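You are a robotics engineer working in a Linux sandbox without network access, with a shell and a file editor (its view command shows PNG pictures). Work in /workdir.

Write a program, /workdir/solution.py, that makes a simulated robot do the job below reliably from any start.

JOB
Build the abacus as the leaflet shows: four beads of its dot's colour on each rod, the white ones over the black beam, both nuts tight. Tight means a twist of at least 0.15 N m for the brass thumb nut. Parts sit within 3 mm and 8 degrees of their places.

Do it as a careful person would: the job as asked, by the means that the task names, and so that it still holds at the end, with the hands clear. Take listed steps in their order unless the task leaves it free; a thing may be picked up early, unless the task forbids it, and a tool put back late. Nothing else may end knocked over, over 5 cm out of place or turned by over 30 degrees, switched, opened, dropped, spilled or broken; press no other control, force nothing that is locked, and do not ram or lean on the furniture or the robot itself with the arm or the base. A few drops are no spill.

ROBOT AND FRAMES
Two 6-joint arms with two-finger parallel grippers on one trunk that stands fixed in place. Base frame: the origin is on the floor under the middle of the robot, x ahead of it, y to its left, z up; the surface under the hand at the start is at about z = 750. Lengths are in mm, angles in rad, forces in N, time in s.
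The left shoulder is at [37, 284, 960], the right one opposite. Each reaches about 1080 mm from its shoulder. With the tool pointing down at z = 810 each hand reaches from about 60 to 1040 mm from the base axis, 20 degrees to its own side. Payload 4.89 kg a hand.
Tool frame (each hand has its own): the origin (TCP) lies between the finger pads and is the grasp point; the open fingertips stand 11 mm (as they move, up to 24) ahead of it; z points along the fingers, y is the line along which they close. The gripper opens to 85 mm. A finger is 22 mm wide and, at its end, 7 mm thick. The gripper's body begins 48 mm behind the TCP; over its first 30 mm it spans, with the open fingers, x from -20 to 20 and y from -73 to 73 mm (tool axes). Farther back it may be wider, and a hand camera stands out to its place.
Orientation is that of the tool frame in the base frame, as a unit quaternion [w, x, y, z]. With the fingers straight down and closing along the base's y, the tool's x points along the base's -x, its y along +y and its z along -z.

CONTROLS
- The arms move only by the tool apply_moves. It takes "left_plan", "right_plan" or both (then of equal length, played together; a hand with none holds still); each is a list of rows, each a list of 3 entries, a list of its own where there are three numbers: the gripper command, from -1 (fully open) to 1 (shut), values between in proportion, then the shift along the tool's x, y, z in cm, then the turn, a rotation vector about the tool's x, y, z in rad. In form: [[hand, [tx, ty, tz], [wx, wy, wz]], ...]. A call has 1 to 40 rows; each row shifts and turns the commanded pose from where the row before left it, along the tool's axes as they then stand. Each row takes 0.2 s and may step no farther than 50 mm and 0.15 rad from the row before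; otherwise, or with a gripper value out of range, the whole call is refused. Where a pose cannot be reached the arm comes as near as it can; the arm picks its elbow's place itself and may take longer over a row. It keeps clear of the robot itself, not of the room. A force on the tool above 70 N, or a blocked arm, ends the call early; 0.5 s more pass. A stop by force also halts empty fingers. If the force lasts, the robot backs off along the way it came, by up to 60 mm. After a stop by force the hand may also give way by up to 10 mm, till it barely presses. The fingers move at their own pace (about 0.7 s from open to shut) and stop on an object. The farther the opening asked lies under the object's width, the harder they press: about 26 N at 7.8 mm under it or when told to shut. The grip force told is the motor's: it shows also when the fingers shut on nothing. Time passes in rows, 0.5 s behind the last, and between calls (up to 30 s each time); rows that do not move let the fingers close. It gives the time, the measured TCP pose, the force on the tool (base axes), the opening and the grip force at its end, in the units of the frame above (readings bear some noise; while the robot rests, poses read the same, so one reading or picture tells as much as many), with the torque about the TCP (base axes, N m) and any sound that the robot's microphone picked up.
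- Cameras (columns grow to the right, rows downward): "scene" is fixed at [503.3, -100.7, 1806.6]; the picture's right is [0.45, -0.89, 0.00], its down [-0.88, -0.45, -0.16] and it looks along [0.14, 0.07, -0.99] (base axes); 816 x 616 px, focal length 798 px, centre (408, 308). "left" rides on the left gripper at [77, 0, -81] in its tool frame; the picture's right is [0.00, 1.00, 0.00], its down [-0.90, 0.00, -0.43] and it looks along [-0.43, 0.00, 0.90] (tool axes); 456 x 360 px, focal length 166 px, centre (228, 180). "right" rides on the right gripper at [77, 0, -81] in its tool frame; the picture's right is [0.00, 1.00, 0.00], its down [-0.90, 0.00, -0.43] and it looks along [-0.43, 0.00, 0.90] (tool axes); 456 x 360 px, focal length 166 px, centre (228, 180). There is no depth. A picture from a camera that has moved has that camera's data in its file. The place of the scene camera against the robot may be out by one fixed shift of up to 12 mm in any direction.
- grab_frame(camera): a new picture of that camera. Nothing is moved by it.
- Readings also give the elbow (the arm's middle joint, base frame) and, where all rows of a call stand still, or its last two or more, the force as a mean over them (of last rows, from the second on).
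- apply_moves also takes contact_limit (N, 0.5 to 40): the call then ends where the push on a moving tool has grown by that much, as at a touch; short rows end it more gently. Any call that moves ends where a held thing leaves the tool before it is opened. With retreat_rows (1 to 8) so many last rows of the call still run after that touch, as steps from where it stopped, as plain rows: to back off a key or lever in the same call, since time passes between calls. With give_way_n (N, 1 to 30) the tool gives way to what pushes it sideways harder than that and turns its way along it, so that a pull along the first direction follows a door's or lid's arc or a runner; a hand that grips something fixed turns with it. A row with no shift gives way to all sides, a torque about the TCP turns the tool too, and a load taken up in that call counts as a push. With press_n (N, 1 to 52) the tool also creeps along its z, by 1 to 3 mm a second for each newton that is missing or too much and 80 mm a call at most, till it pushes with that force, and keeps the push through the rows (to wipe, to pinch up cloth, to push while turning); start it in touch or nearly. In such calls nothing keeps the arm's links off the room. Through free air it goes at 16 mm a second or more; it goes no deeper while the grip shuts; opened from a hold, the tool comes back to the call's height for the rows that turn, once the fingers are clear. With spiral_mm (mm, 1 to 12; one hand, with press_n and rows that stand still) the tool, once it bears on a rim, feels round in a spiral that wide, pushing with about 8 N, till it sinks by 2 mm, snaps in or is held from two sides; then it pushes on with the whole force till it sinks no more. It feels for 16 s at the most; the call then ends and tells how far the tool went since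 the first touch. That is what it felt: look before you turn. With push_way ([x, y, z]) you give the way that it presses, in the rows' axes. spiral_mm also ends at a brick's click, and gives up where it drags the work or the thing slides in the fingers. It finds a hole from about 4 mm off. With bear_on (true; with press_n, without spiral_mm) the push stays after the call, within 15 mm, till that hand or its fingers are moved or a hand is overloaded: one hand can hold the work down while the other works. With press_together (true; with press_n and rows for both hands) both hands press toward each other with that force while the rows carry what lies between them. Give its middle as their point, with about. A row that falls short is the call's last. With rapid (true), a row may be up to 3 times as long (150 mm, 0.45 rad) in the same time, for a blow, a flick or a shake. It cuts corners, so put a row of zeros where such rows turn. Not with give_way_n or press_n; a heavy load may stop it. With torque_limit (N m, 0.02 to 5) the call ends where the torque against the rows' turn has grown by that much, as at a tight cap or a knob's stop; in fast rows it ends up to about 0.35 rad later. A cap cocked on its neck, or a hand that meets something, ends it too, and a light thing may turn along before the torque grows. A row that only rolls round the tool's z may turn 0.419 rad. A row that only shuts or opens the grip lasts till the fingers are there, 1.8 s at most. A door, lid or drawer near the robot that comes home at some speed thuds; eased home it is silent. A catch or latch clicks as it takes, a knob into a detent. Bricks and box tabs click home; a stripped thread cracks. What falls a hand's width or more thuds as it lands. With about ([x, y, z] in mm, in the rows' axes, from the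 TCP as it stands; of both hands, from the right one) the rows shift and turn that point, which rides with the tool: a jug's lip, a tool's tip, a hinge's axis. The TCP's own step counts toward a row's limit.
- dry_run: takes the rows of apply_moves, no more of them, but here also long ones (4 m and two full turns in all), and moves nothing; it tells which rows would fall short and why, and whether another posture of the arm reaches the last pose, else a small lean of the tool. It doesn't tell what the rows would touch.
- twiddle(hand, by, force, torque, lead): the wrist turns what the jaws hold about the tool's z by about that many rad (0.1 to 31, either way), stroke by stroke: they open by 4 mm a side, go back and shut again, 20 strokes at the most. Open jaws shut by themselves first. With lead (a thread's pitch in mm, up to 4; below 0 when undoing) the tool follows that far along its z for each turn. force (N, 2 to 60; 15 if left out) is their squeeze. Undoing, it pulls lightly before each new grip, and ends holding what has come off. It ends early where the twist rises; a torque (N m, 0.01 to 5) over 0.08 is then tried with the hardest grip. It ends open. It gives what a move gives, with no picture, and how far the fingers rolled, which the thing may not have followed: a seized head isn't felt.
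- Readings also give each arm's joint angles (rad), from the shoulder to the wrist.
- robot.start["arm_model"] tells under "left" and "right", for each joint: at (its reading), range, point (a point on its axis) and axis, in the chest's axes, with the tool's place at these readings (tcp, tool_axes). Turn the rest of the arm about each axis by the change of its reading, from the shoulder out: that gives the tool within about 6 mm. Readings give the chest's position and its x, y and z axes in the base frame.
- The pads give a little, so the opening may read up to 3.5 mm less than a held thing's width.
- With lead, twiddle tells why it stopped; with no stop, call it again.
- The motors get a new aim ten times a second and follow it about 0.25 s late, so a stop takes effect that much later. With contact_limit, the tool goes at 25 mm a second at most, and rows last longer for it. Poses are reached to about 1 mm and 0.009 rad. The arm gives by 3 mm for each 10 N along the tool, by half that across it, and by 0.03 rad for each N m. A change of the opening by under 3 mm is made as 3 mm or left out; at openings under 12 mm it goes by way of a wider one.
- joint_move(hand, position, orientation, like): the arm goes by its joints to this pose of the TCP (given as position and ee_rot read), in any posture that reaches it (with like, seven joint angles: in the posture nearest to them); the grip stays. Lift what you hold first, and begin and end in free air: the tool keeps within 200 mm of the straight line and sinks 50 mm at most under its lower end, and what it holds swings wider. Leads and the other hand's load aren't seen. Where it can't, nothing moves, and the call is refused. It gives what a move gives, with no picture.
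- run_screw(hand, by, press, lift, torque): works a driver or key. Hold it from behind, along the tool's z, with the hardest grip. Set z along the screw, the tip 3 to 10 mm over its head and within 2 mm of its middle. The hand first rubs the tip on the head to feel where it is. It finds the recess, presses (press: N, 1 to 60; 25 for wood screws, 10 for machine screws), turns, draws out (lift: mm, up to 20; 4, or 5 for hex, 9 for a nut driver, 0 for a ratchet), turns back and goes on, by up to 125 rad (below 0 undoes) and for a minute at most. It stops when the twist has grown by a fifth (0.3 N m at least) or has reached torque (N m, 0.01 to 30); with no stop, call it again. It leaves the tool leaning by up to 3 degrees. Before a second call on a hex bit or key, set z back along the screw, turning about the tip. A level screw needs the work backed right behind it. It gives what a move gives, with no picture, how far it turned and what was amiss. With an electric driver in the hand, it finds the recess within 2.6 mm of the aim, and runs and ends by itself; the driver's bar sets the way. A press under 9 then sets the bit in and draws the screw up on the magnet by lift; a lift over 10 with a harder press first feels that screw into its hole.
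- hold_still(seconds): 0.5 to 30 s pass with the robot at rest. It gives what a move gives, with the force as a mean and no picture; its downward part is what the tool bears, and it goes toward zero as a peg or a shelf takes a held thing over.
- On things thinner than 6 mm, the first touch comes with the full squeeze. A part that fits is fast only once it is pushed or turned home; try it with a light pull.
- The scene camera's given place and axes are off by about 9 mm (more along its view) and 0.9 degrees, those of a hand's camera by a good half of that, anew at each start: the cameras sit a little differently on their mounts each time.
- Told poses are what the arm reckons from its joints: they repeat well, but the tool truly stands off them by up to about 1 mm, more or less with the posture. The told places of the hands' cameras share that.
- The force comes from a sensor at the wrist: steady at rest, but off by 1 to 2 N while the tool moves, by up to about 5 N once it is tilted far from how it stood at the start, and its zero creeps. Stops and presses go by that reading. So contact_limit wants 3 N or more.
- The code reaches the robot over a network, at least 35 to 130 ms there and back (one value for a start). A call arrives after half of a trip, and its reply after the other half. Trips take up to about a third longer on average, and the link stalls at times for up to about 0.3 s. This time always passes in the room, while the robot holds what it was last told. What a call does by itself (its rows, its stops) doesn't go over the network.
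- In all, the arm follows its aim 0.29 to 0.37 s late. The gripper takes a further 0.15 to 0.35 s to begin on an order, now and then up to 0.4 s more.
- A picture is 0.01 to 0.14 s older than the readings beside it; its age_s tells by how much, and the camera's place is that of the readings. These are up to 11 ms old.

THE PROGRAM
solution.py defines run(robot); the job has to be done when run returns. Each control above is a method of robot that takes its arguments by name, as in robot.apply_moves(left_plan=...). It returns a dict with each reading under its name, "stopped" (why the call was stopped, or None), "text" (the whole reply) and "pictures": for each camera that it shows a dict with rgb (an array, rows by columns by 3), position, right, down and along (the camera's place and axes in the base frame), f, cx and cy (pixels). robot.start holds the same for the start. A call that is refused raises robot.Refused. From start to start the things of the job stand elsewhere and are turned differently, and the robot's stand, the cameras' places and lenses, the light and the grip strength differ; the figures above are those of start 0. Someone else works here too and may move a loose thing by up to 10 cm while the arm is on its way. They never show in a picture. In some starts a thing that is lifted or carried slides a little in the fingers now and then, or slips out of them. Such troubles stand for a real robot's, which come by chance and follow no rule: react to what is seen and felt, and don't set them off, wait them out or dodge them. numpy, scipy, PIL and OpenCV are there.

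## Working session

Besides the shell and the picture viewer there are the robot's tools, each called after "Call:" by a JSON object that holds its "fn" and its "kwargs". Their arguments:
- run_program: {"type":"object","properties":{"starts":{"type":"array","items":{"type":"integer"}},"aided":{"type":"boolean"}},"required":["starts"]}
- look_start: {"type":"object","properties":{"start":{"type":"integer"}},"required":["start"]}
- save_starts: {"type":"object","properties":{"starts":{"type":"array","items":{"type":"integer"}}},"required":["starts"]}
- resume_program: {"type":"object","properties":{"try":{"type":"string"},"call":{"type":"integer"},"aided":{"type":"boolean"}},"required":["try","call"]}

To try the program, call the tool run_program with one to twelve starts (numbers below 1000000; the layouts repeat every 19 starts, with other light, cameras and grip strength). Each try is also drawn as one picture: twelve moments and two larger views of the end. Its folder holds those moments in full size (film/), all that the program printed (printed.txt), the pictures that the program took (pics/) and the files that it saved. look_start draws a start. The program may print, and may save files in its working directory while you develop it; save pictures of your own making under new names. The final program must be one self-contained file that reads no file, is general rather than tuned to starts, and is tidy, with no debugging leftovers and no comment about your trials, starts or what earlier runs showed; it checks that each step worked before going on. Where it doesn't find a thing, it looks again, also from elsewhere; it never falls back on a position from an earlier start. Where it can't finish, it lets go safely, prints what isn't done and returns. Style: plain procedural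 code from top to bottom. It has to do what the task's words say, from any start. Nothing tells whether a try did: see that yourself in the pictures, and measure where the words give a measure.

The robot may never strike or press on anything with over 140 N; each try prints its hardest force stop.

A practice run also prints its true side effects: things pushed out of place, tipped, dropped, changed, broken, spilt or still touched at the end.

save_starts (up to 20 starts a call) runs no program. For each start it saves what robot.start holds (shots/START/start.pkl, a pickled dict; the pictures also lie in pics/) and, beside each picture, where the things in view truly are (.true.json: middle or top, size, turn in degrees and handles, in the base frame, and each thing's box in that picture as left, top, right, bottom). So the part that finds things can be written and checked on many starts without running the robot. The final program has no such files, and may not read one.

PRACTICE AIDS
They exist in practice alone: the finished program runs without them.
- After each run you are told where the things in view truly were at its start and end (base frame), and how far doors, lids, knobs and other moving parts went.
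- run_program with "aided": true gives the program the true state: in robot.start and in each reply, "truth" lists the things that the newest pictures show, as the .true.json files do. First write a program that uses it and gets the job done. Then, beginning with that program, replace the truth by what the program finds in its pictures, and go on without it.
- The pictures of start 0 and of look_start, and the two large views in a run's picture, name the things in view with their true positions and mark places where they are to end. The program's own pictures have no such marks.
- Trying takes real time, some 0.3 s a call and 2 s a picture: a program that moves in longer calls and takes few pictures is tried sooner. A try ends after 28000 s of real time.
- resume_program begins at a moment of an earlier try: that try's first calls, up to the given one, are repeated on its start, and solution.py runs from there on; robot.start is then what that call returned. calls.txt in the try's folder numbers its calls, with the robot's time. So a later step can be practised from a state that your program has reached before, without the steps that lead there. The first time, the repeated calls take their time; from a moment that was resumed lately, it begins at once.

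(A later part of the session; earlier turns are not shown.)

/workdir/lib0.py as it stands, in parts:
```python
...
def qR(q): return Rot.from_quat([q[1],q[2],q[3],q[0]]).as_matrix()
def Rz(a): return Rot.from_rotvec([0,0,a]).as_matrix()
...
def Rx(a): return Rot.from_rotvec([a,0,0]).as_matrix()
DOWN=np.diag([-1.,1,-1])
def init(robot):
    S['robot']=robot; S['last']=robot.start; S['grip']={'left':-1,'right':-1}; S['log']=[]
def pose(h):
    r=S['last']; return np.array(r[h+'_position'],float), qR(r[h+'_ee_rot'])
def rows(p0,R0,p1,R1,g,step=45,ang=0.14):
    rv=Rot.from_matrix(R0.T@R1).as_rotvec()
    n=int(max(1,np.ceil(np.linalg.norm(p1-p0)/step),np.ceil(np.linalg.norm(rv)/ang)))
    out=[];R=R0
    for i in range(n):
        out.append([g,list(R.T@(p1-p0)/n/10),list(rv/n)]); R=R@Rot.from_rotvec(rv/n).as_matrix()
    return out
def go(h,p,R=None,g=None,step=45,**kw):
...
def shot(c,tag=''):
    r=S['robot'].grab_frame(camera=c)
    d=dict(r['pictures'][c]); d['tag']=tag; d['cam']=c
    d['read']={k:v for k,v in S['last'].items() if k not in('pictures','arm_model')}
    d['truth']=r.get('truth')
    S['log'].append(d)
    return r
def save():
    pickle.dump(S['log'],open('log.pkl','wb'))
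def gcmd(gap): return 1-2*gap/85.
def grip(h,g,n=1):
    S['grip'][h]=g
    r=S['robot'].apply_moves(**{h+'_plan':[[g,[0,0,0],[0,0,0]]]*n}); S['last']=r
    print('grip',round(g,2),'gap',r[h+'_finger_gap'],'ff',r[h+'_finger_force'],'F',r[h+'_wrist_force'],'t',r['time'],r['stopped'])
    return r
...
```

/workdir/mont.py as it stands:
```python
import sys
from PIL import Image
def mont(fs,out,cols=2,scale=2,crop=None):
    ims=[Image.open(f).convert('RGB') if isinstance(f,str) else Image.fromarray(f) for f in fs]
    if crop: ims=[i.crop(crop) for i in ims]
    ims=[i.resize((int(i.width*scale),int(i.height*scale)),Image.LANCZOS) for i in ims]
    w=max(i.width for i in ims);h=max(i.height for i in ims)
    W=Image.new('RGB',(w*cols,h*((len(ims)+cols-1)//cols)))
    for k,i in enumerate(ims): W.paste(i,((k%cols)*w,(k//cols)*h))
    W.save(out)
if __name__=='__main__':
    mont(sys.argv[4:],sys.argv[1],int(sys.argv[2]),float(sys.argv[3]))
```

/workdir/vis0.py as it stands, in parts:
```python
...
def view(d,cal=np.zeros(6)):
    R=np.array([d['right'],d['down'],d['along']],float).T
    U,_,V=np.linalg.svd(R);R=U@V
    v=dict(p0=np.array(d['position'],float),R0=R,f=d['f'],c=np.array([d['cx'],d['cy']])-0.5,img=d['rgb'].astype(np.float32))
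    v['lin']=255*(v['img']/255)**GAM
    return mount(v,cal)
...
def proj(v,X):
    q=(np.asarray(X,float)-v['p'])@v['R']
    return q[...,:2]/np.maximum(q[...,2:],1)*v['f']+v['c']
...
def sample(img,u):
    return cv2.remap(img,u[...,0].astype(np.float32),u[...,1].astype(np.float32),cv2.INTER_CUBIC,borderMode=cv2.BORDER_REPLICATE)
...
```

Call:
{"fn": "resume_program", "kwargs": {"try": "005_start0", "call": 114, "aided": true}}

```text
start 0: the program ran to its end; ended at 352 s after 51 calls; force stops 0; side effects: none; picture: runs/006_start0/film.png
truly, at the start (base frame, mm): red abacus bead middle [715.0, 230.0, 767.0], turned 116.0 degrees; yellow abacus bead middle [853.0, -26.0, 767.0], turned 165.0 degrees; blue abacus bead middle [706.0, 309.0, 758.0], turned -115.0 degrees; red abacus bead middle [650.0, 23.0, 767.0], turned 180.0 degrees; yellow abacus bead middle [616.0, 168.0, 767.0], turned 163.0 degrees; blue abacus bead middle [677.0, -50.0, 767.0], turned 0.0 degrees; red abacus bead middle [577.0, 299.0, 758.0], turned 48.0 degrees; yellow abacus bead middle [710.0, 152.0, 767.0], turned -90.0 degrees; blue abacus bead middle [677.0, -123.0, 767.0], turned -105.0 degrees; red abacus bead middle [582.0, 97.0, 767.0], turned -113.0 degrees; yellow abacus bead middle [564.0, -226.0, 767.0], turned 34.0 degrees; blue abacus bead middle [556.0, -37.0, 767.0], turned -155.0 degrees; white abacus bead middle [622.0, -63.0, 767.0], turned -170.0 degrees; white abacus bead middle [755.0, 138.0, 767.0], turned 81.0 degrees; white abacus bead middle [789.0, 84.0, 767.0], turned -32.0 degrees; black abacus beam middle [720.0, -255.0, 772.0], turned 0.0 degrees
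truly, at the end (base frame, mm): red abacus bead middle [715.0, 230.0, 767.0], turned 116.0 degrees; yellow abacus bead middle [876.0, -325.0, 762.0], turned 134.0 degrees; blue abacus bead middle [706.0, 309.0, 758.0], turned -115.0 degrees; red abacus bead middle [650.0, 23.0, 767.0], turned 180.0 degrees; yellow abacus bead middle [616.0, 168.0, 767.0], turned 163.0 degrees; blue abacus bead middle [677.0, -50.0, 767.0], turned 0.0 degrees; red abacus bead middle [577.0, 299.0, 758.0], turned 48.0 degrees; yellow abacus bead middle [710.0, 152.0, 767.0], turned -90.0 degrees; blue abacus bead middle [677.0, -123.0, 767.0], turned -105.0 degrees; red abacus bead middle [582.0, 97.0, 767.0], turned -113.0 degrees; yellow abacus bead middle [564.0, -226.0, 767.0], turned 34.0 degrees; blue abacus bead middle [556.0, -37.0, 767.0], turned -155.0 degrees; white abacus bead middle [622.0, -63.0, 767.0], turned -170.0 degrees; white abacus bead middle [755.0, 138.0, 767.0], turned 81.0 degrees; white abacus bead middle [789.0, 84.0, 767.0], turned -32.0 degrees; black abacus beam middle [832.0, -210.0, 863.0], turned -44.0 degrees

   text: ['right_mean force: [-0.36, -1.03, -0.71]', 'fingers rolled: 12.008', 'strokes: 6'] ['stopped', 'text', 'right_mean force', 'fingers rolled', 'strokes', 'truth', 'pictures']
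tw 316.1 [760.9, -159.7, 947.1] [0.002, -0.403, 0.915, 0.015] F [-0.5, -0.4, -0.4] T [0.04, -0.07, -0.01] gap 37.2
   text: ['right_mean force: [-0.42, -0.31, -0.45]', 'fingers rolled: 3.735', 'strokes: 5', 'stopped: the twist at the wrist rose to the torque asked for'] ['stopped', 'text', 'right_mean force', 'fingers rolled', 'strokes', 'truth', 'pictures']
go right [ 760.9 -159.7 1007.1] err [-0.5 -0.1 -0.2] [0. 0. 0.] stop None t 318.0 F [-0.1, -0.7, -0.8] gap 40.3 pics []
0 [([760.4, -159.8, 1007.0], [1.712, 1.539, -0.665]), ([760.4, -159.8, 1007.0], [1.712, 1.539, -0.665]), ([760.4, -159.8, 1006.9], [1.712, 1.539, -0.665]), ([761.0, -160.6, 1007.1], [1.728, 1.546, -0.663]), ([761.0, -160.5, 1007.0], [1.728, 1.546, -0.663]), ([761.0, -160.5, 1007.0], [1.728, 1.546, -0.663]), ([761.0, -160.5, 1007.0], [1.728, 1.546, -0.663]), ([761.0, -160.5, 1007.0], [1.728, 1.546, -0.663]), ([761.0, -160.5, 1007.0], [1.728, 1.546, -0.665]), ([761.0, -160.4, 1006.8], [1.712, 1.539, -0.667]), ([761.1, -160.5, 1007.0], [1.71, 1.539, -0.667]), ([761.1, -160.5, 1007.0], [1.71, 1.539, -0.667])]
1 [([761.1, -160.5, 1007.0], [1.71, 1.539, -0.667]), ([761.1, -160.5, 1007.0], [1.71, 1.539, -0.667]), ([761.1, -160.5, 1007.0], [1.71, 1.539, -0.667]), ([761.1, -160.5, 1007.0], [1.71, 1.539, -0.667]), ([761.1, -160.5, 1006.9], [1.696, 1.543, -0.665]), ([761.2, -160.5, 1007.0], [1.696, 1.543, -0.665]), ([761.2, -160.5, 1007.0], [1.696, 1.543, -0.665]), ([761.2, -160.5, 1007.0], [1.696, 1.543, -0.665]), ([761.2, -160.4, 1007.3], [1.712, 1.539, -0.667]), ([761.1, -160.5, 1007.0], [1.71, 1.539, -0.667]), ([761.1, -160.5, 1007.0], [1.71, 1.539, -0.667]), ([761.1, -160.5, 1007.0], [1.71, 1.539, -0.667])]
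2 [([761.1, -160.5, 1007.0], [1.71, 1.539, -0.667]), ([761.1, -160.5, 1007.0], [1.712, 1.539, -0.656]), ([761.1, -160.5, 1007.0], [1.712, 1.539, -0.658]), ([761.1, -160.5, 1007.0], [1.712, 1.539, -0.658]), ([761.1, -160.5, 1007.0], [1.712, 1.539, -0.658]), ([761.1, -160.5, 1007.0], [1.712, 1.539, -0.649]), ([761.1, -160.5, 1007.1], [1.712, 1.539, -0.649]), ([761.1, -160.5, 1007.0], [1.712, 1.539, -0.658]), ([761.1, -160.5, 1007.0], [1.712, 1.539, -0.658]), ([761.1, -160.5, 1007.0], [1.712, 1.539, -0.658]), ([761.1, -160.5, 1007.1], [1.712, 1.539, -0.658]), ([761.1, -160.5, 1007.1], [1.712, 1.539, -0.658])]
```

```bash
cd /workdir; d=$(ls -d runs/* | tail -1); echo $d; head -12 $d/printed.txt | cut -c1-500; python3 - $d <<'EOF'
import pickle,sys
from mont import mont
L=pickle.load(open(sys.argv[1]+'/log.pkl','rb'))
mont([L[i]['rgb'] for i in (1,2,3,4,5,6)],'tmp/b.png',3,1.)
EOF
```

```text
runs/006_start0
start 121.2 [760.2, -160.4, 950.5] [0.002, -0.001, 1.0, 0.001] F [-0.3, -0.3, 0.2] T [0.05, -0.02, 0.0] gap 24.5
   text: ['taken'] ['stopped', 'text', 'taken', 'truth', 'pictures', 'arm_model']
press 122.9 [760.2, -160.4, 950.5] [0.003, -0.001, 1.0, 0.001] F [-1.3, -0.8, 4.0] T [0.1, -0.07, 0.01] gap 24.5
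   text: ['right_mean force: [-1.15, -0.81, 3.8]'] ['stopped', 'text', 'right_mean force', 'truth', 'pictures']
turn 125.2 [760.8, -159.9, 947.1] [-0.001, 0.785, 0.619, -0.001] F [-0.5, -0.5, 3.8] T [0.07, 0.04, 0.03] gap 24.5
   text: [] ['stopped', 'text', 'truth', 'pictures']
tw 176.5 [760.3, -159.1, 946.0] [-0.002, 0.579, 0.816, 0.0] F [0.2, -0.3, -0.4] T [0.04, 0.03, 0.01] gap 37.7
   text: ['right_mean force: [0.09, -0.33, -0.45]', 'fingers rolled: 12.008', 'strokes: 5'] ['stopped', 'text', 'right_mean force', 'fingers rolled', 'strokes', 'truth', 'pictures']
tw 227.3 [760.2, -159.9, 944.5] [-0.006, 0.331, 0.944, 0.007] F [-0.1, -0.2, -0.1] T [0.02, -0.03, -0.01] gap 37.7
   text: ['right_mean force: [-0.28, -0.34, -0.45]', 'fingers rolled: 12.008', 'strokes: 5'] ['stopped', 'text', 'right_mean force', 'fingers rolled', 'strokes', 'truth', 'pictures']
tw 279.6 [759.7, -159.2, 943.4] [-0.004, 0.051, 0.999, 0.013] F [-0.1, -0.5, -1.0] T [0.07, -0.03, 0.0] gap 37.7
   text: ['right_mean force: [-0.36, -1.03, -0.71]', 'fingers rolled: 12.008', 'strokes: 6'] ['stopped', 'text', 'right_mean force', 'fingers rolled', 'strokes', 'truth', 'pictures']
```

View /workdir/tmp/b.png

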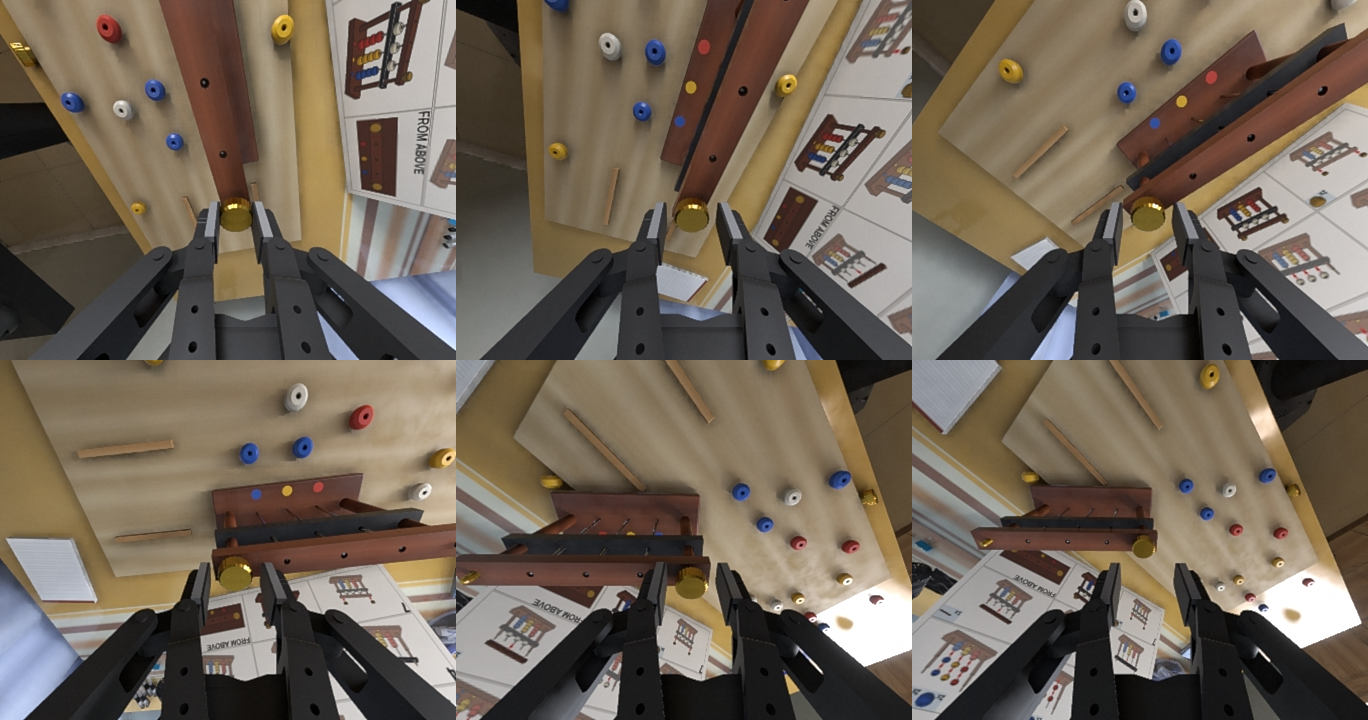

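```bash
cd /workdir; cat > body.py <<'EOF'
def run(robot):
    init(robot); h='right'; rng=np.random.default_rng(0); t0=time.time()
    p,R=pose(h); log=[]
    def to(p1,R1):
        nonlocal p,R
        r=robot.apply_moves(right_plan=rows(p,R,p1,R1,-1)); p,R=p1,R1
        log.append((p,R,r['right_position'],r['right_ee_rot'],r['right_joint angles']))
    P=np.array([760.,-100,1000]); Q=Rz(1.2)@DOWN
    to(P,Q)
    for ax in range(6):
        for k in list(range(1,13))+list(range(11,-1,-1)):
            d=np.zeros(6); d[ax]=k
            to(P+d[:3]*.25,Rot.from_rotvec(d[3:]*.002).as_matrix()@Q)
    for k in range(40):
        to(P+rng.normal(size=3)*10,Rot.from_rotvec(rng.normal(size=3)*.05).as_matrix()@Q)
    pickle.dump(log,open('q.pkl','wb')); print(time.time()-t0)
EOF
cat lib0.py body.py > solution.py
```

```text
(no output)
```

Call:
{"fn": "run_program", "kwargs": {"starts": [0,2], "aided": true}}

```text
start 0: the program ran to its end; ended at 183 s after 185 calls; force stops 0; side effects: none; picture: runs/007_start0/film.png
truly, at the start (base frame, mm): red abacus bead middle [715.0, 230.0, 767.0], turned 116.0 degrees; yellow abacus bead middle [853.0, -26.0, 767.0], turned 165.0 degrees; blue abacus bead middle [706.0, 309.0, 758.0], turned -115.0 degrees; red abacus bead middle [650.0, 23.0, 767.0], turned 180.0 degrees; yellow abacus bead middle [616.0, 168.0, 767.0], turned 163.0 degrees; blue abacus bead middle [677.0, -50.0, 767.0], turned 0.0 degrees; red abacus bead middle [577.0, 299.0, 758.0], turned 48.0 degrees; yellow abacus bead middle [710.0, 152.0, 767.0], turned -90.0 degrees; blue abacus bead middle [677.0, -123.0, 767.0], turned -105.0 degrees; red abacus bead middle [582.0, 97.0, 767.0], turned -113.0 degrees; yellow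 abacus bead middle [564.0, -226.0, 767.0], turned 34.0 degrees; blue abacus bead middle [556.0, -37.0, 767.0], turned -155.0 degrees; white abacus bead middle [622.0, -63.0, 767.0], turned -170.0 degrees; white abacus bead middle [755.0, 138.0, 767.0], turned 81.0 degrees; white abacus bead middle [789.0, 84.0, 767.0], turned -32.0 degrees; black abacus beam middle [720.0, -255.0, 772.0], turned 0.0 degrees
truly, at the end (base frame, mm): red abacus bead middle [715.0, 230.0, 767.0], turned 116.0 degrees; yellow abacus bead middle [853.0, -26.0, 767.0], turned 165.0 degrees; blue abacus bead middle [706.0, 309.0, 758.0], turned -115.0 degrees; red abacus bead middle [650.0, 23.0, 767.0], turned 180.0 degrees; yellow abacus bead middle [616.0, 168.0, 767.0], turned 163.0 degrees; blue abacus bead middle [677.0, -50.0, 767.0], turned 0.0 degrees; red abacus bead middle [577.0, 299.0, 758.0], turned 48.0 degrees; yellow abacus bead middle [710.0, 152.0, 767.0], turned -90.0 degrees; blue abacus bead middle [677.0, -123.0, 767.0], turned -105.0 degrees; red abacus bead middle [582.0, 97.0, 767.0], turned -113.0 degrees; yellow abacus bead middle [564.0, -226.0, 767.0], turned 34.0 degrees; blue abacus bead middle [556.0, -37.0, 767.0], turned -155.0 degrees; white abacus bead middle [622.0, -63.0, 767.0], turned -170.0 degrees; white abacus bead middle [755.0, 138.0, 767.0], turned 81.0 degrees; white abacus bead middle [789.0, 84.0, 767.0], turned -32.0 degrees; black abacus beam middle [720.0, -255.0, 772.0], turned 0.0 degrees
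97.1106686592102

start 2: the program ran to its end; ended at 177 s after 185 calls; force stops 0; side effects: none; picture: runs/007_start2/film.png
truly, at the start (base frame, mm): red abacus bead middle [695.0, 172.0, 767.0], turned 3.0 degrees; yellow abacus bead middle [955.0, 82.0, 767.0], turned 109.0 degrees; blue abacus bead middle [790.0, 296.0, 758.0], turned -127.0 degrees; red abacus bead middle [783.0, -41.0, 767.0], turned 176.0 degrees; yellow abacus bead middle [798.0, -169.0, 767.0], turned 136.0 degrees; blue abacus bead middle [838.0, 2.0, 767.0], turned -130.0 degrees; red abacus bead middle [880.0, 201.0, 767.0], turned 10.0 degrees; yellow abacus bead middle [825.0, 156.0, 767.0], turned 44.0 degrees; blue abacus bead middle [709.0, 7.0, 767.0], turned 107.0 degrees; red abacus bead middle [840.0, -110.0, 767.0], turned -94.0 degrees; yellow abacus bead middle [694.0, -81.0, 767.0], turned -114.0 degrees; blue abacus bead middle [674.0, 111.0, 761.0], turned -58.0 degrees; white abacus bead middle [767.0, 91.0, 767.0], turned -30.0 degrees; white abacus bead middle [921.0, 212.0, 767.0], turned -90.0 degrees; white abacus bead middle [1007.0, 83.0, 767.0], turned -157.0 degrees; black abacus beam middle [870.0, -255.0, 772.0], turned 0.0 degrees
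truly, at the end (base frame, mm): red abacus bead middle [695.0, 172.0, 767.0], turned 3.0 degrees; yellow abacus bead middle [955.0, 82.0, 767.0], turned 109.0 degrees; blue abacus bead middle [790.0, 296.0, 758.0], turned -127.0 degrees; red abacus bead middle [783.0, -41.0, 767.0], turned 176.0 degrees; yellow abacus bead middle [798.0, -169.0, 767.0], turned 136.0 degrees; blue abacus bead middle [838.0, 2.0, 767.0], turned -130.0 degrees; red abacus bead middle [880.0, 201.0, 767.0], turned 10.0 degrees; yellow abacus bead middle [825.0, 156.0, 767.0], turned 44.0 degrees; blue abacus bead middle [709.0, 7.0, 767.0], turned 107.0 degrees; red abacus bead middle [840.0, -110.0, 767.0], turned -94.0 degrees; yellow abacus bead middle [694.0, -81.0, 767.0], turned -114.0 degrees; blue abacus bead middle [674.0, 111.0, 761.0], turned -58.0 degrees; white abacus bead middle [767.0, 91.0, 767.0], turned -30.0 degrees; white abacus bead middle [921.0, 212.0, 767.0], turned -90.0 degrees; white abacus bead middle [1007.0, 83.0, 767.0], turned -157.0 degrees; black abacus beam middle [870.0, -255.0, 772.0], turned 0.0 degrees
94.44080233573914
```

```bash
cd /workdir; ls -ld --time-style=full-iso runs/*/q.pkl; python3 - <<'EOF'
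import pickle,glob
from lib0 import *
np.set_printoptions(linewidth=200,suppress=True)
for f in sorted(glob.glob('runs/*/q.pkl'))[:1]:
    L=pickle.load(open(f,'rb')); P,Q=L[0][:2]
    M=np.array([np.r_[np.array(l[2])-P,1000*Rot.from_matrix(qR(l[3])@Q.T).as_rotvec()] for l in L])
    C=np.array([np.r_[l[0]-P,1000*Rot.from_matrix(l[1]@Q.T).as_rotvec()] for l in L])
    print(M[0])
    for ax in range(6):
        m=M[1+24*ax:25+24*ax]; print(ax,np.round(m[:,ax],1 if ax<3 else 0).tolist()); print('   other sd',np.round(m.std(0),1))
    E=(M-C)[-40:]; print(np.round(E.mean(0),2),np.round(E.std(0),2),np.round(abs(E-E.mean(0)).max(0),2))
    print(np.array([l[2] for l in L[-40:]])[:12].T)
    print(np.round(np.degrees([Rot.from_matrix(qR(l[3])).as_euler('xyz') for l in L[-40:]])[:12].T,2))
    print(np.round([Rot.from_matrix(qR(l[3])).as_rotvec() for l in L[-40:]],3)[:12].T)
    print(np.round(np.degrees([l[4] for l in L[-40:]]),1)[:12].T)
EOF
```

```text
-rw-r--r-- 1 agent agent 55437 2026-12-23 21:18:19.543161579 +0000 runs/007_start0/q.pkl
-rw-r--r-- 1 agent agent 55437 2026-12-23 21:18:15.606425115 +0000 runs/007_start2/q.pkl
[-0.2         0.7         0.6         0.          0.          2.61855164]
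0 [-0.2, -0.2, 0.6, 0.6, 0.6, 0.6, 2.1, 1.9, 1.9, 1.9, 1.9, 2.8, 2.8, 1.8, 1.8, 1.8, 1.8, 1.8, 1.0, 0.9, 0.9, 0.9, 0.9, -0.4]
   other sd [0.9 0.3 0.1 0.  0.  0. ]
1 [0.4, 0.4, 0.4, 0.4, 1.9, 1.8, 1.8, 1.8, 1.8, 2.6, 2.6, 2.6, 2.6, 2.6, 2.6, 1.9, 1.9, 1.9, 1.9, 1.9, 0.9, 1.0, 0.9, 0.4]
   other sd [0.3 0.8 0.1 0.  0.  0. ]
2 [0.4, 0.4, 1.3, 1.2, 1.2, 1.2, 1.2, 2.3, 2.2, 2.2, 2.2, 2.2, 2.2, 2.2, 2.2, 2.2, 2.2, 2.2, 1.0, 1.0, 1.0, 1.0, 1.0, 0.2]
   other sd [0.1 0.1 0.7 0.  0.  0. ]
3 [1.0, 1.0, 8.0, 8.0, 8.0, 8.0, 8.0, 18.0, 18.0, 18.0, 18.0, 18.0, 18.0, 18.0, 18.0, 18.0, 18.0, 11.0, 12.0, 12.0, 12.0, 2.0, 2.0, 2.0]
   other sd [0.2 0.1 0.1 6.5 2.2 0. ]
4 [-3.0, 4.0, 4.0, 4.0, 4.0, 4.0, 17.0, 17.0, 17.0, 17.0, 22.0, 24.0, 24.0, 24.0, 17.0, 17.0, 17.0, 17.0, 4.0, 7.0, 7.0, 7.0, 7.0, -1.0]
   other sd [0.1 0.1 0.1 1.8 8.1 0. ]
5 [-2.0, -2.0, 8.0, 8.0, 8.0, 8.0, 8.0, 15.0, 15.0, 15.0, 15.0, 27.0, 25.0, 15.0, 15.0, 15.0, 15.0, 15.0, 10.0, 8.0, 8.0, 8.0, 8.0, -2.0]
   other sd [0.  0.  0.  0.  0.  7.1]
[-0.07  0.18  0.52  0.83 -0.76  0.17] [0.31 0.33 0.59 1.97 2.08 2.37] [0.63 0.72 2.06 4.35 5.12 5.26]
[[ 761.7  772.6  736.9  764.   769.2  749.9  754.   773.4  778.3  746.9  755.2  775.5]
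 [-101.3  -90.5 -102.4  -89.3  -98.7 -101.8 -100.8  -92.5  -87.2  -95.6 -111.4  -85.9]
 [1006.2  994.   987.1  999.7  993.6  998.7 1007.1 1003.3 1004.5 1003.9 1017.5 1004.8]]
[[-178.61 -176.79 -177.78 -179.52 -177.71  179.11 -178.02  176.52 -178.79 -177.66  179.67 -178.14]
 [   0.99   -2.61   -1.21    4.28   -1.72    1.32    5.38   -2.11   -3.24    3.12   -1.71   -6.1 ]
 [-110.1  -111.36 -112.29 -110.12 -110.65 -110.12 -107.02 -105.55 -109.41 -113.03 -111.85 -109.34]]
[[-1.783  1.768 -1.748 -1.761  1.786 -1.794 -1.809  1.859  1.796 -1.694  1.744  1.778]
 [ 2.552 -2.587  2.605  2.521 -2.581  2.567  2.45  -2.45  -2.535  2.564 -2.579 -2.504]
 [-0.016  0.113 -0.069  0.055  0.078  0.041  0.043 -0.04   0.078 -0.006  0.019  0.135]]
[[ 14.4  16.2  15.6  14.2  15.3  14.1  13.4  14.9  16.1  14.8  14.2  17.1]
 [ 38.1  41.8  35.8  38.4  40.5  37.6  35.1  44.7  43.9  35.3  38.5  44.7]
 [  0.    0.    0.    0.    0.    0.    0.    0.    0.    0.    0.    0. ]
 [ 59.   54.5  65.7  60.   56.7  60.7  64.8  46.8  48.9  64.7  56.1  47.2]
 [ 98.9  97.2 102.5 101.3  98.1  98.2 104.3  87.5  91.8 103.6  93.2  89.8]
 [ 90.   94.1  92.4  86.7  92.7  88.5  86.5  90.   93.3  89.   91.1  96.1]
 [-55.5 -52.6 -52.2 -55.5 -54.1 -55.8 -59.3 -59.6 -54.5 -52.1 -53.9 -53.5]]
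```

```bash
cd /workdir; df -h . | tail -1; python3 - <<'EOF'
import json
for s in range(19):
    j=json.load(open(f'shots/{s}/pics/000_scene.json'));k=json.load(open(f'shots/{s}/pics/000_left.json'));r=json.load(open(f'shots/{s}/pics/000_right.json'))
    print(s,j['position'],j['f'],k['f'],r['f'],end=' | ')
EOF
cat > body.py <<'EOF'
def run(robot):
    init(robot)
    go('left',[300,430,1050],DOWN); go('right',[300,-430,1050],DOWN); shot('scene')
    R=Rx(-1.13)@Rz(-np.pi/2)@DOWN
    go('left',[560,330,1050],DOWN)
    go('left',np.array([560,230,1040])-R@[77,0,-81],R)
    for yaw,gap in ((0,38),(np.pi/2,38),(np.pi/2,24)):
        go('right',[600,-60,980],Rz(yaw)@DOWN,gcmd(gap)); grip('right',gcmd(gap)); shot('left')
    go('left',[300,430,1050],DOWN)
    for gap in (85,38,24):
        go('right',[620,-60,900],DOWN,gcmd(gap)); grip('right',gcmd(gap)); shot('right')
    save()
EOF
cat lib0.py body.py > solution.py
```

```text
/dev/vda        252G  1.6G   80G   2% /
0 [503.3, -100.7, 1806.6] 798.1 165.6 165.6 | 1 [568.9, -279.2, 1811.7] 707.2 165.6 165.6 | 2 [565.7, -143.1, 1831.9] 760.8 165.6 165.6 | 3 [351.6, -107.2, 1820.9] 844.2 165.6 165.6 | 4 [597.8, -170.5, 1779.5] 716.9 165.6 165.6 | 5 [307.5, -139.1, 2168.6] 846.2 165.6 165.6 | 6 [485.0, 90.1, 1822.2] 652.3 165.6 165.6 | 7 [421.0, -91.5, 1837.6] 725.8 165.6 165.6 | 8 [518.8, -128.0, 1822.3] 764.7 165.6 165.6 | 9 [612.0, 30.8, 1833.1] 752.4 165.6 165.6 | 10 [481.4, -227.3, 1802.2] 696.1 165.6 165.6 | 11 [568.6, 28.9, 1750.5] 766.4 165.6 165.6 | 12 [298.1, 16.8, 1733.6] 645.3 165.6 165.6 | 13 [488.1, 6.8, 1815.8] 637.3 165.6 165.6 | 14 [479.1, 163.5, 1816.8] 645.8 165.6 165.6 | 15 [591.6, 229.6, 1802.5] 607.6 165.6 165.6 | 16 [362.2, 163.1, 1837.4] 693.6 165.6 165.6 | 17 [571.0, 63.0, 1796.7] 666.9 165.6 165.6 |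 18 [418.8, 183.1, 1844.4] 619.0 165.6 165.6 | 
```

Call:
{"fn": "run_program", "kwargs": {"starts": [0], "aided": true}}

```text
start 0: the program ran to its end; ended at 38 s after 24 calls; force stops 0; side effects: none; picture: runs/008_start0/film.png
truly, at the start (base frame, mm): red abacus bead middle [715.0, 230.0, 767.0], turned 116.0 degrees; yellow abacus bead middle [853.0, -26.0, 767.0], turned 165.0 degrees; blue abacus bead middle [706.0, 309.0, 758.0], turned -115.0 degrees; red abacus bead middle [650.0, 23.0, 767.0], turned 180.0 degrees; yellow abacus bead middle [616.0, 168.0, 767.0], turned 163.0 degrees; blue abacus bead middle [677.0, -50.0, 767.0], turned 0.0 degrees; red abacus bead middle [577.0, 299.0, 758.0], turned 48.0 degrees; yellow abacus bead middle [710.0, 152.0, 767.0], turned -90.0 degrees; blue abacus bead middle [677.0, -123.0, 767.0], turned -105.0 degrees; red abacus bead middle [582.0, 97.0, 767.0], turned -113.0 degrees; yellow abacus bead middle [564.0, -226.0, 767.0], turned 34.0 degrees; blue abacus bead middle [556.0, -37.0, 767.0], turned -155.0 degrees; white abacus bead middle [622.0, -63.0, 767.0], turned -170.0 degrees; white abacus bead middle [755.0, 138.0, 767.0], turned 81.0 degrees; white abacus bead middle [789.0, 84.0, 767.0], turned -32.0 degrees; black abacus beam middle [720.0, -255.0, 772.0], turned 0.0 degrees
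truly, at the end (base frame, mm): red abacus bead middle [715.0, 230.0, 767.0], turned 116.0 degrees; yellow abacus bead middle [853.0, -26.0, 767.0], turned 165.0 degrees; blue abacus bead middle [706.0, 309.0, 758.0], turned -115.0 degrees; red abacus bead middle [650.0, 23.0, 767.0], turned 180.0 degrees; yellow abacus bead middle [616.0, 168.0, 767.0], turned 163.0 degrees; blue abacus bead middle [677.0, -50.0, 767.0], turned 0.0 degrees; red abacus bead middle [577.0, 299.0, 758.0], turned 48.0 degrees; yellow abacus bead middle [710.0, 152.0, 767.0], turned -90.0 degrees; blue abacus bead middle [677.0, -123.0, 767.0], turned -105.0 degrees; red abacus bead middle [582.0, 97.0, 767.0], turned -113.0 degrees; yellow abacus bead middle [564.0, -226.0, 767.0], turned 34.0 degrees; blue abacus bead middle [556.0, -37.0, 767.0], turned -155.0 degrees; white abacus bead middle [622.0, -63.0, 767.0], turned -170.0 degrees; white abacus bead middle [755.0, 138.0, 767.0], turned 81.0 degrees; white abacus bead middle [789.0, 84.0, 767.0], turned -32.0 degrees; black abacus beam middle [720.0, -255.0, 772.0], turned 0.0 degrees
go left [ 300  430 1050] err [ 0.  -0.4 -0.4] [ 0.    -0.002  0.   ] stop None t 2.6 F [0.3, -0.4, -0.5] gap 85.2 pics []
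go right [ 300 -430 1050] err [ 0.5  0.9 -0.8] [-0.002 -0.006  0.   ] stop None t 5.2 F [0.6, -0.1, -0.6] gap 85.2 pics []
go left [ 560  330 1050] err [-0.7  1.1  0.9] [0.002 0.004 0.   ] stop None t 8.3 F [0.4, -0.4, -0.1] gap 85.2 pics []
go left [ 560.   123.9 1075.1] err [ 0.2   0.11 -0.78] [-0.0036  0.0038  0.0023] stop None t 12.0 F [0.7, -1.8, 0.1] gap 85.2 pics []
go right [600 -60 980] err [-0.3 -1.   0.5] [0.    0.    0.004] stop None t 15.8 F [-0.9, -0.5, -0.4] gap 37.9 pics []
grip 0.11 gap 37.9 ff 0.0 F [-0.4, -0.1, -0.3] t 17.6 None
go right [600 -60 980] err [0.2 0.4 0.5] [-0.0028  0.     -0.0085] stop None t 20.8 F [-0.1, -0.9, -0.4] gap 37.9 pics []
grip 0.11 gap 37.9 ff 0.0 F [-0.3, -1.0, 0.0] t 21.8 None
go right [600 -60 980] err [0.2 0.4 0.5] [-0.0028  0.      0.0028] stop None t 23.4 F [-0.4, -0.9, -0.1] gap 24.0 pics []
grip 0.44 gap 24.0 ff 0.1 F [-0.5, -0.8, -0.3] t 24.4 None
go left [ 300  430 1050] err [ 1.3  0.8 -1.2] [0.002 0.006 0.002] stop None t 28.9 F [0.4, -0.9, -0.1] gap 85.2 pics []
go right [620 -60 900] err [0.1 0.2 0. ] [ 0.002 -0.006 -0.002] stop None t 32.0 F [-0.3, -0.3, -0.3] gap 85.2 pics []
grip -1.0 gap 85.2 ff 0.0 F [-0.6, -0.5, -0.1] t 33.0 None
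go right [620 -60 900] err [ 0.2  0.1 -0.1] [-0.006 -0.002  0.008] stop None t 34.7 F [-0.4, -0.9, 0.0] gap 37.7 pics []
grip 0.11 gap 37.7 ff 0.2 F [-0.4, -0.8, 0.0] t 35.6 None
go right [620 -60 900] err [-0.4 -0.3  0. ] [ 0.008  0.002 -0.002] stop None t 37.3 F [0.0, -0.6, 0.1] gap 23.5 pics []
grip 0.44 gap 23.5 ff 0.0 F [-0.2, -0.5, -0.1] t 38.2 None
```

```bash
cd /workdir; d=$(ls -d runs/* | tail -1); python3 - $d <<'EOF'
import pickle,sys
from vis0 import *
from lib0 import qR
from mont import mont
L=pickle.load(open(sys.argv[1]+'/log.pkl','rb'))
ims=[]
for d,ax in zip(L[1:4],(0,1,1)):
    v=view(d); p=np.array(d['read']['right_position']); R=qR(d['read']['right_ee_rot'])
    a,z=np.meshgrid(np.arange(-130,130,.5),np.arange(-260,50,.5)); X=np.zeros(a.shape+(3,)); X[...,ax]=a; X[...,2]=z
    im=np.clip(255*(np.clip(sample(v['img'],proj(v,X@R.T+p)),0,255)/255)**.6,0,255).astype(np.uint8).copy()
    for k in range(-120,130,20): cv2.line(im,((k+130)*2,0),((k+130)*2,620),(0,255,0) if k else (255,0,0),1) if k%40==0 else None
    for k in range(-240,50,40): cv2.line(im,(0,(k+260)*2),(520,(k+260)*2),(0,255,0) if k else (255,0,0),1)
    ims.append(im)
mont(ims,'tmp/a.png',3,1)
EOF
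```

```text
(no output)
```

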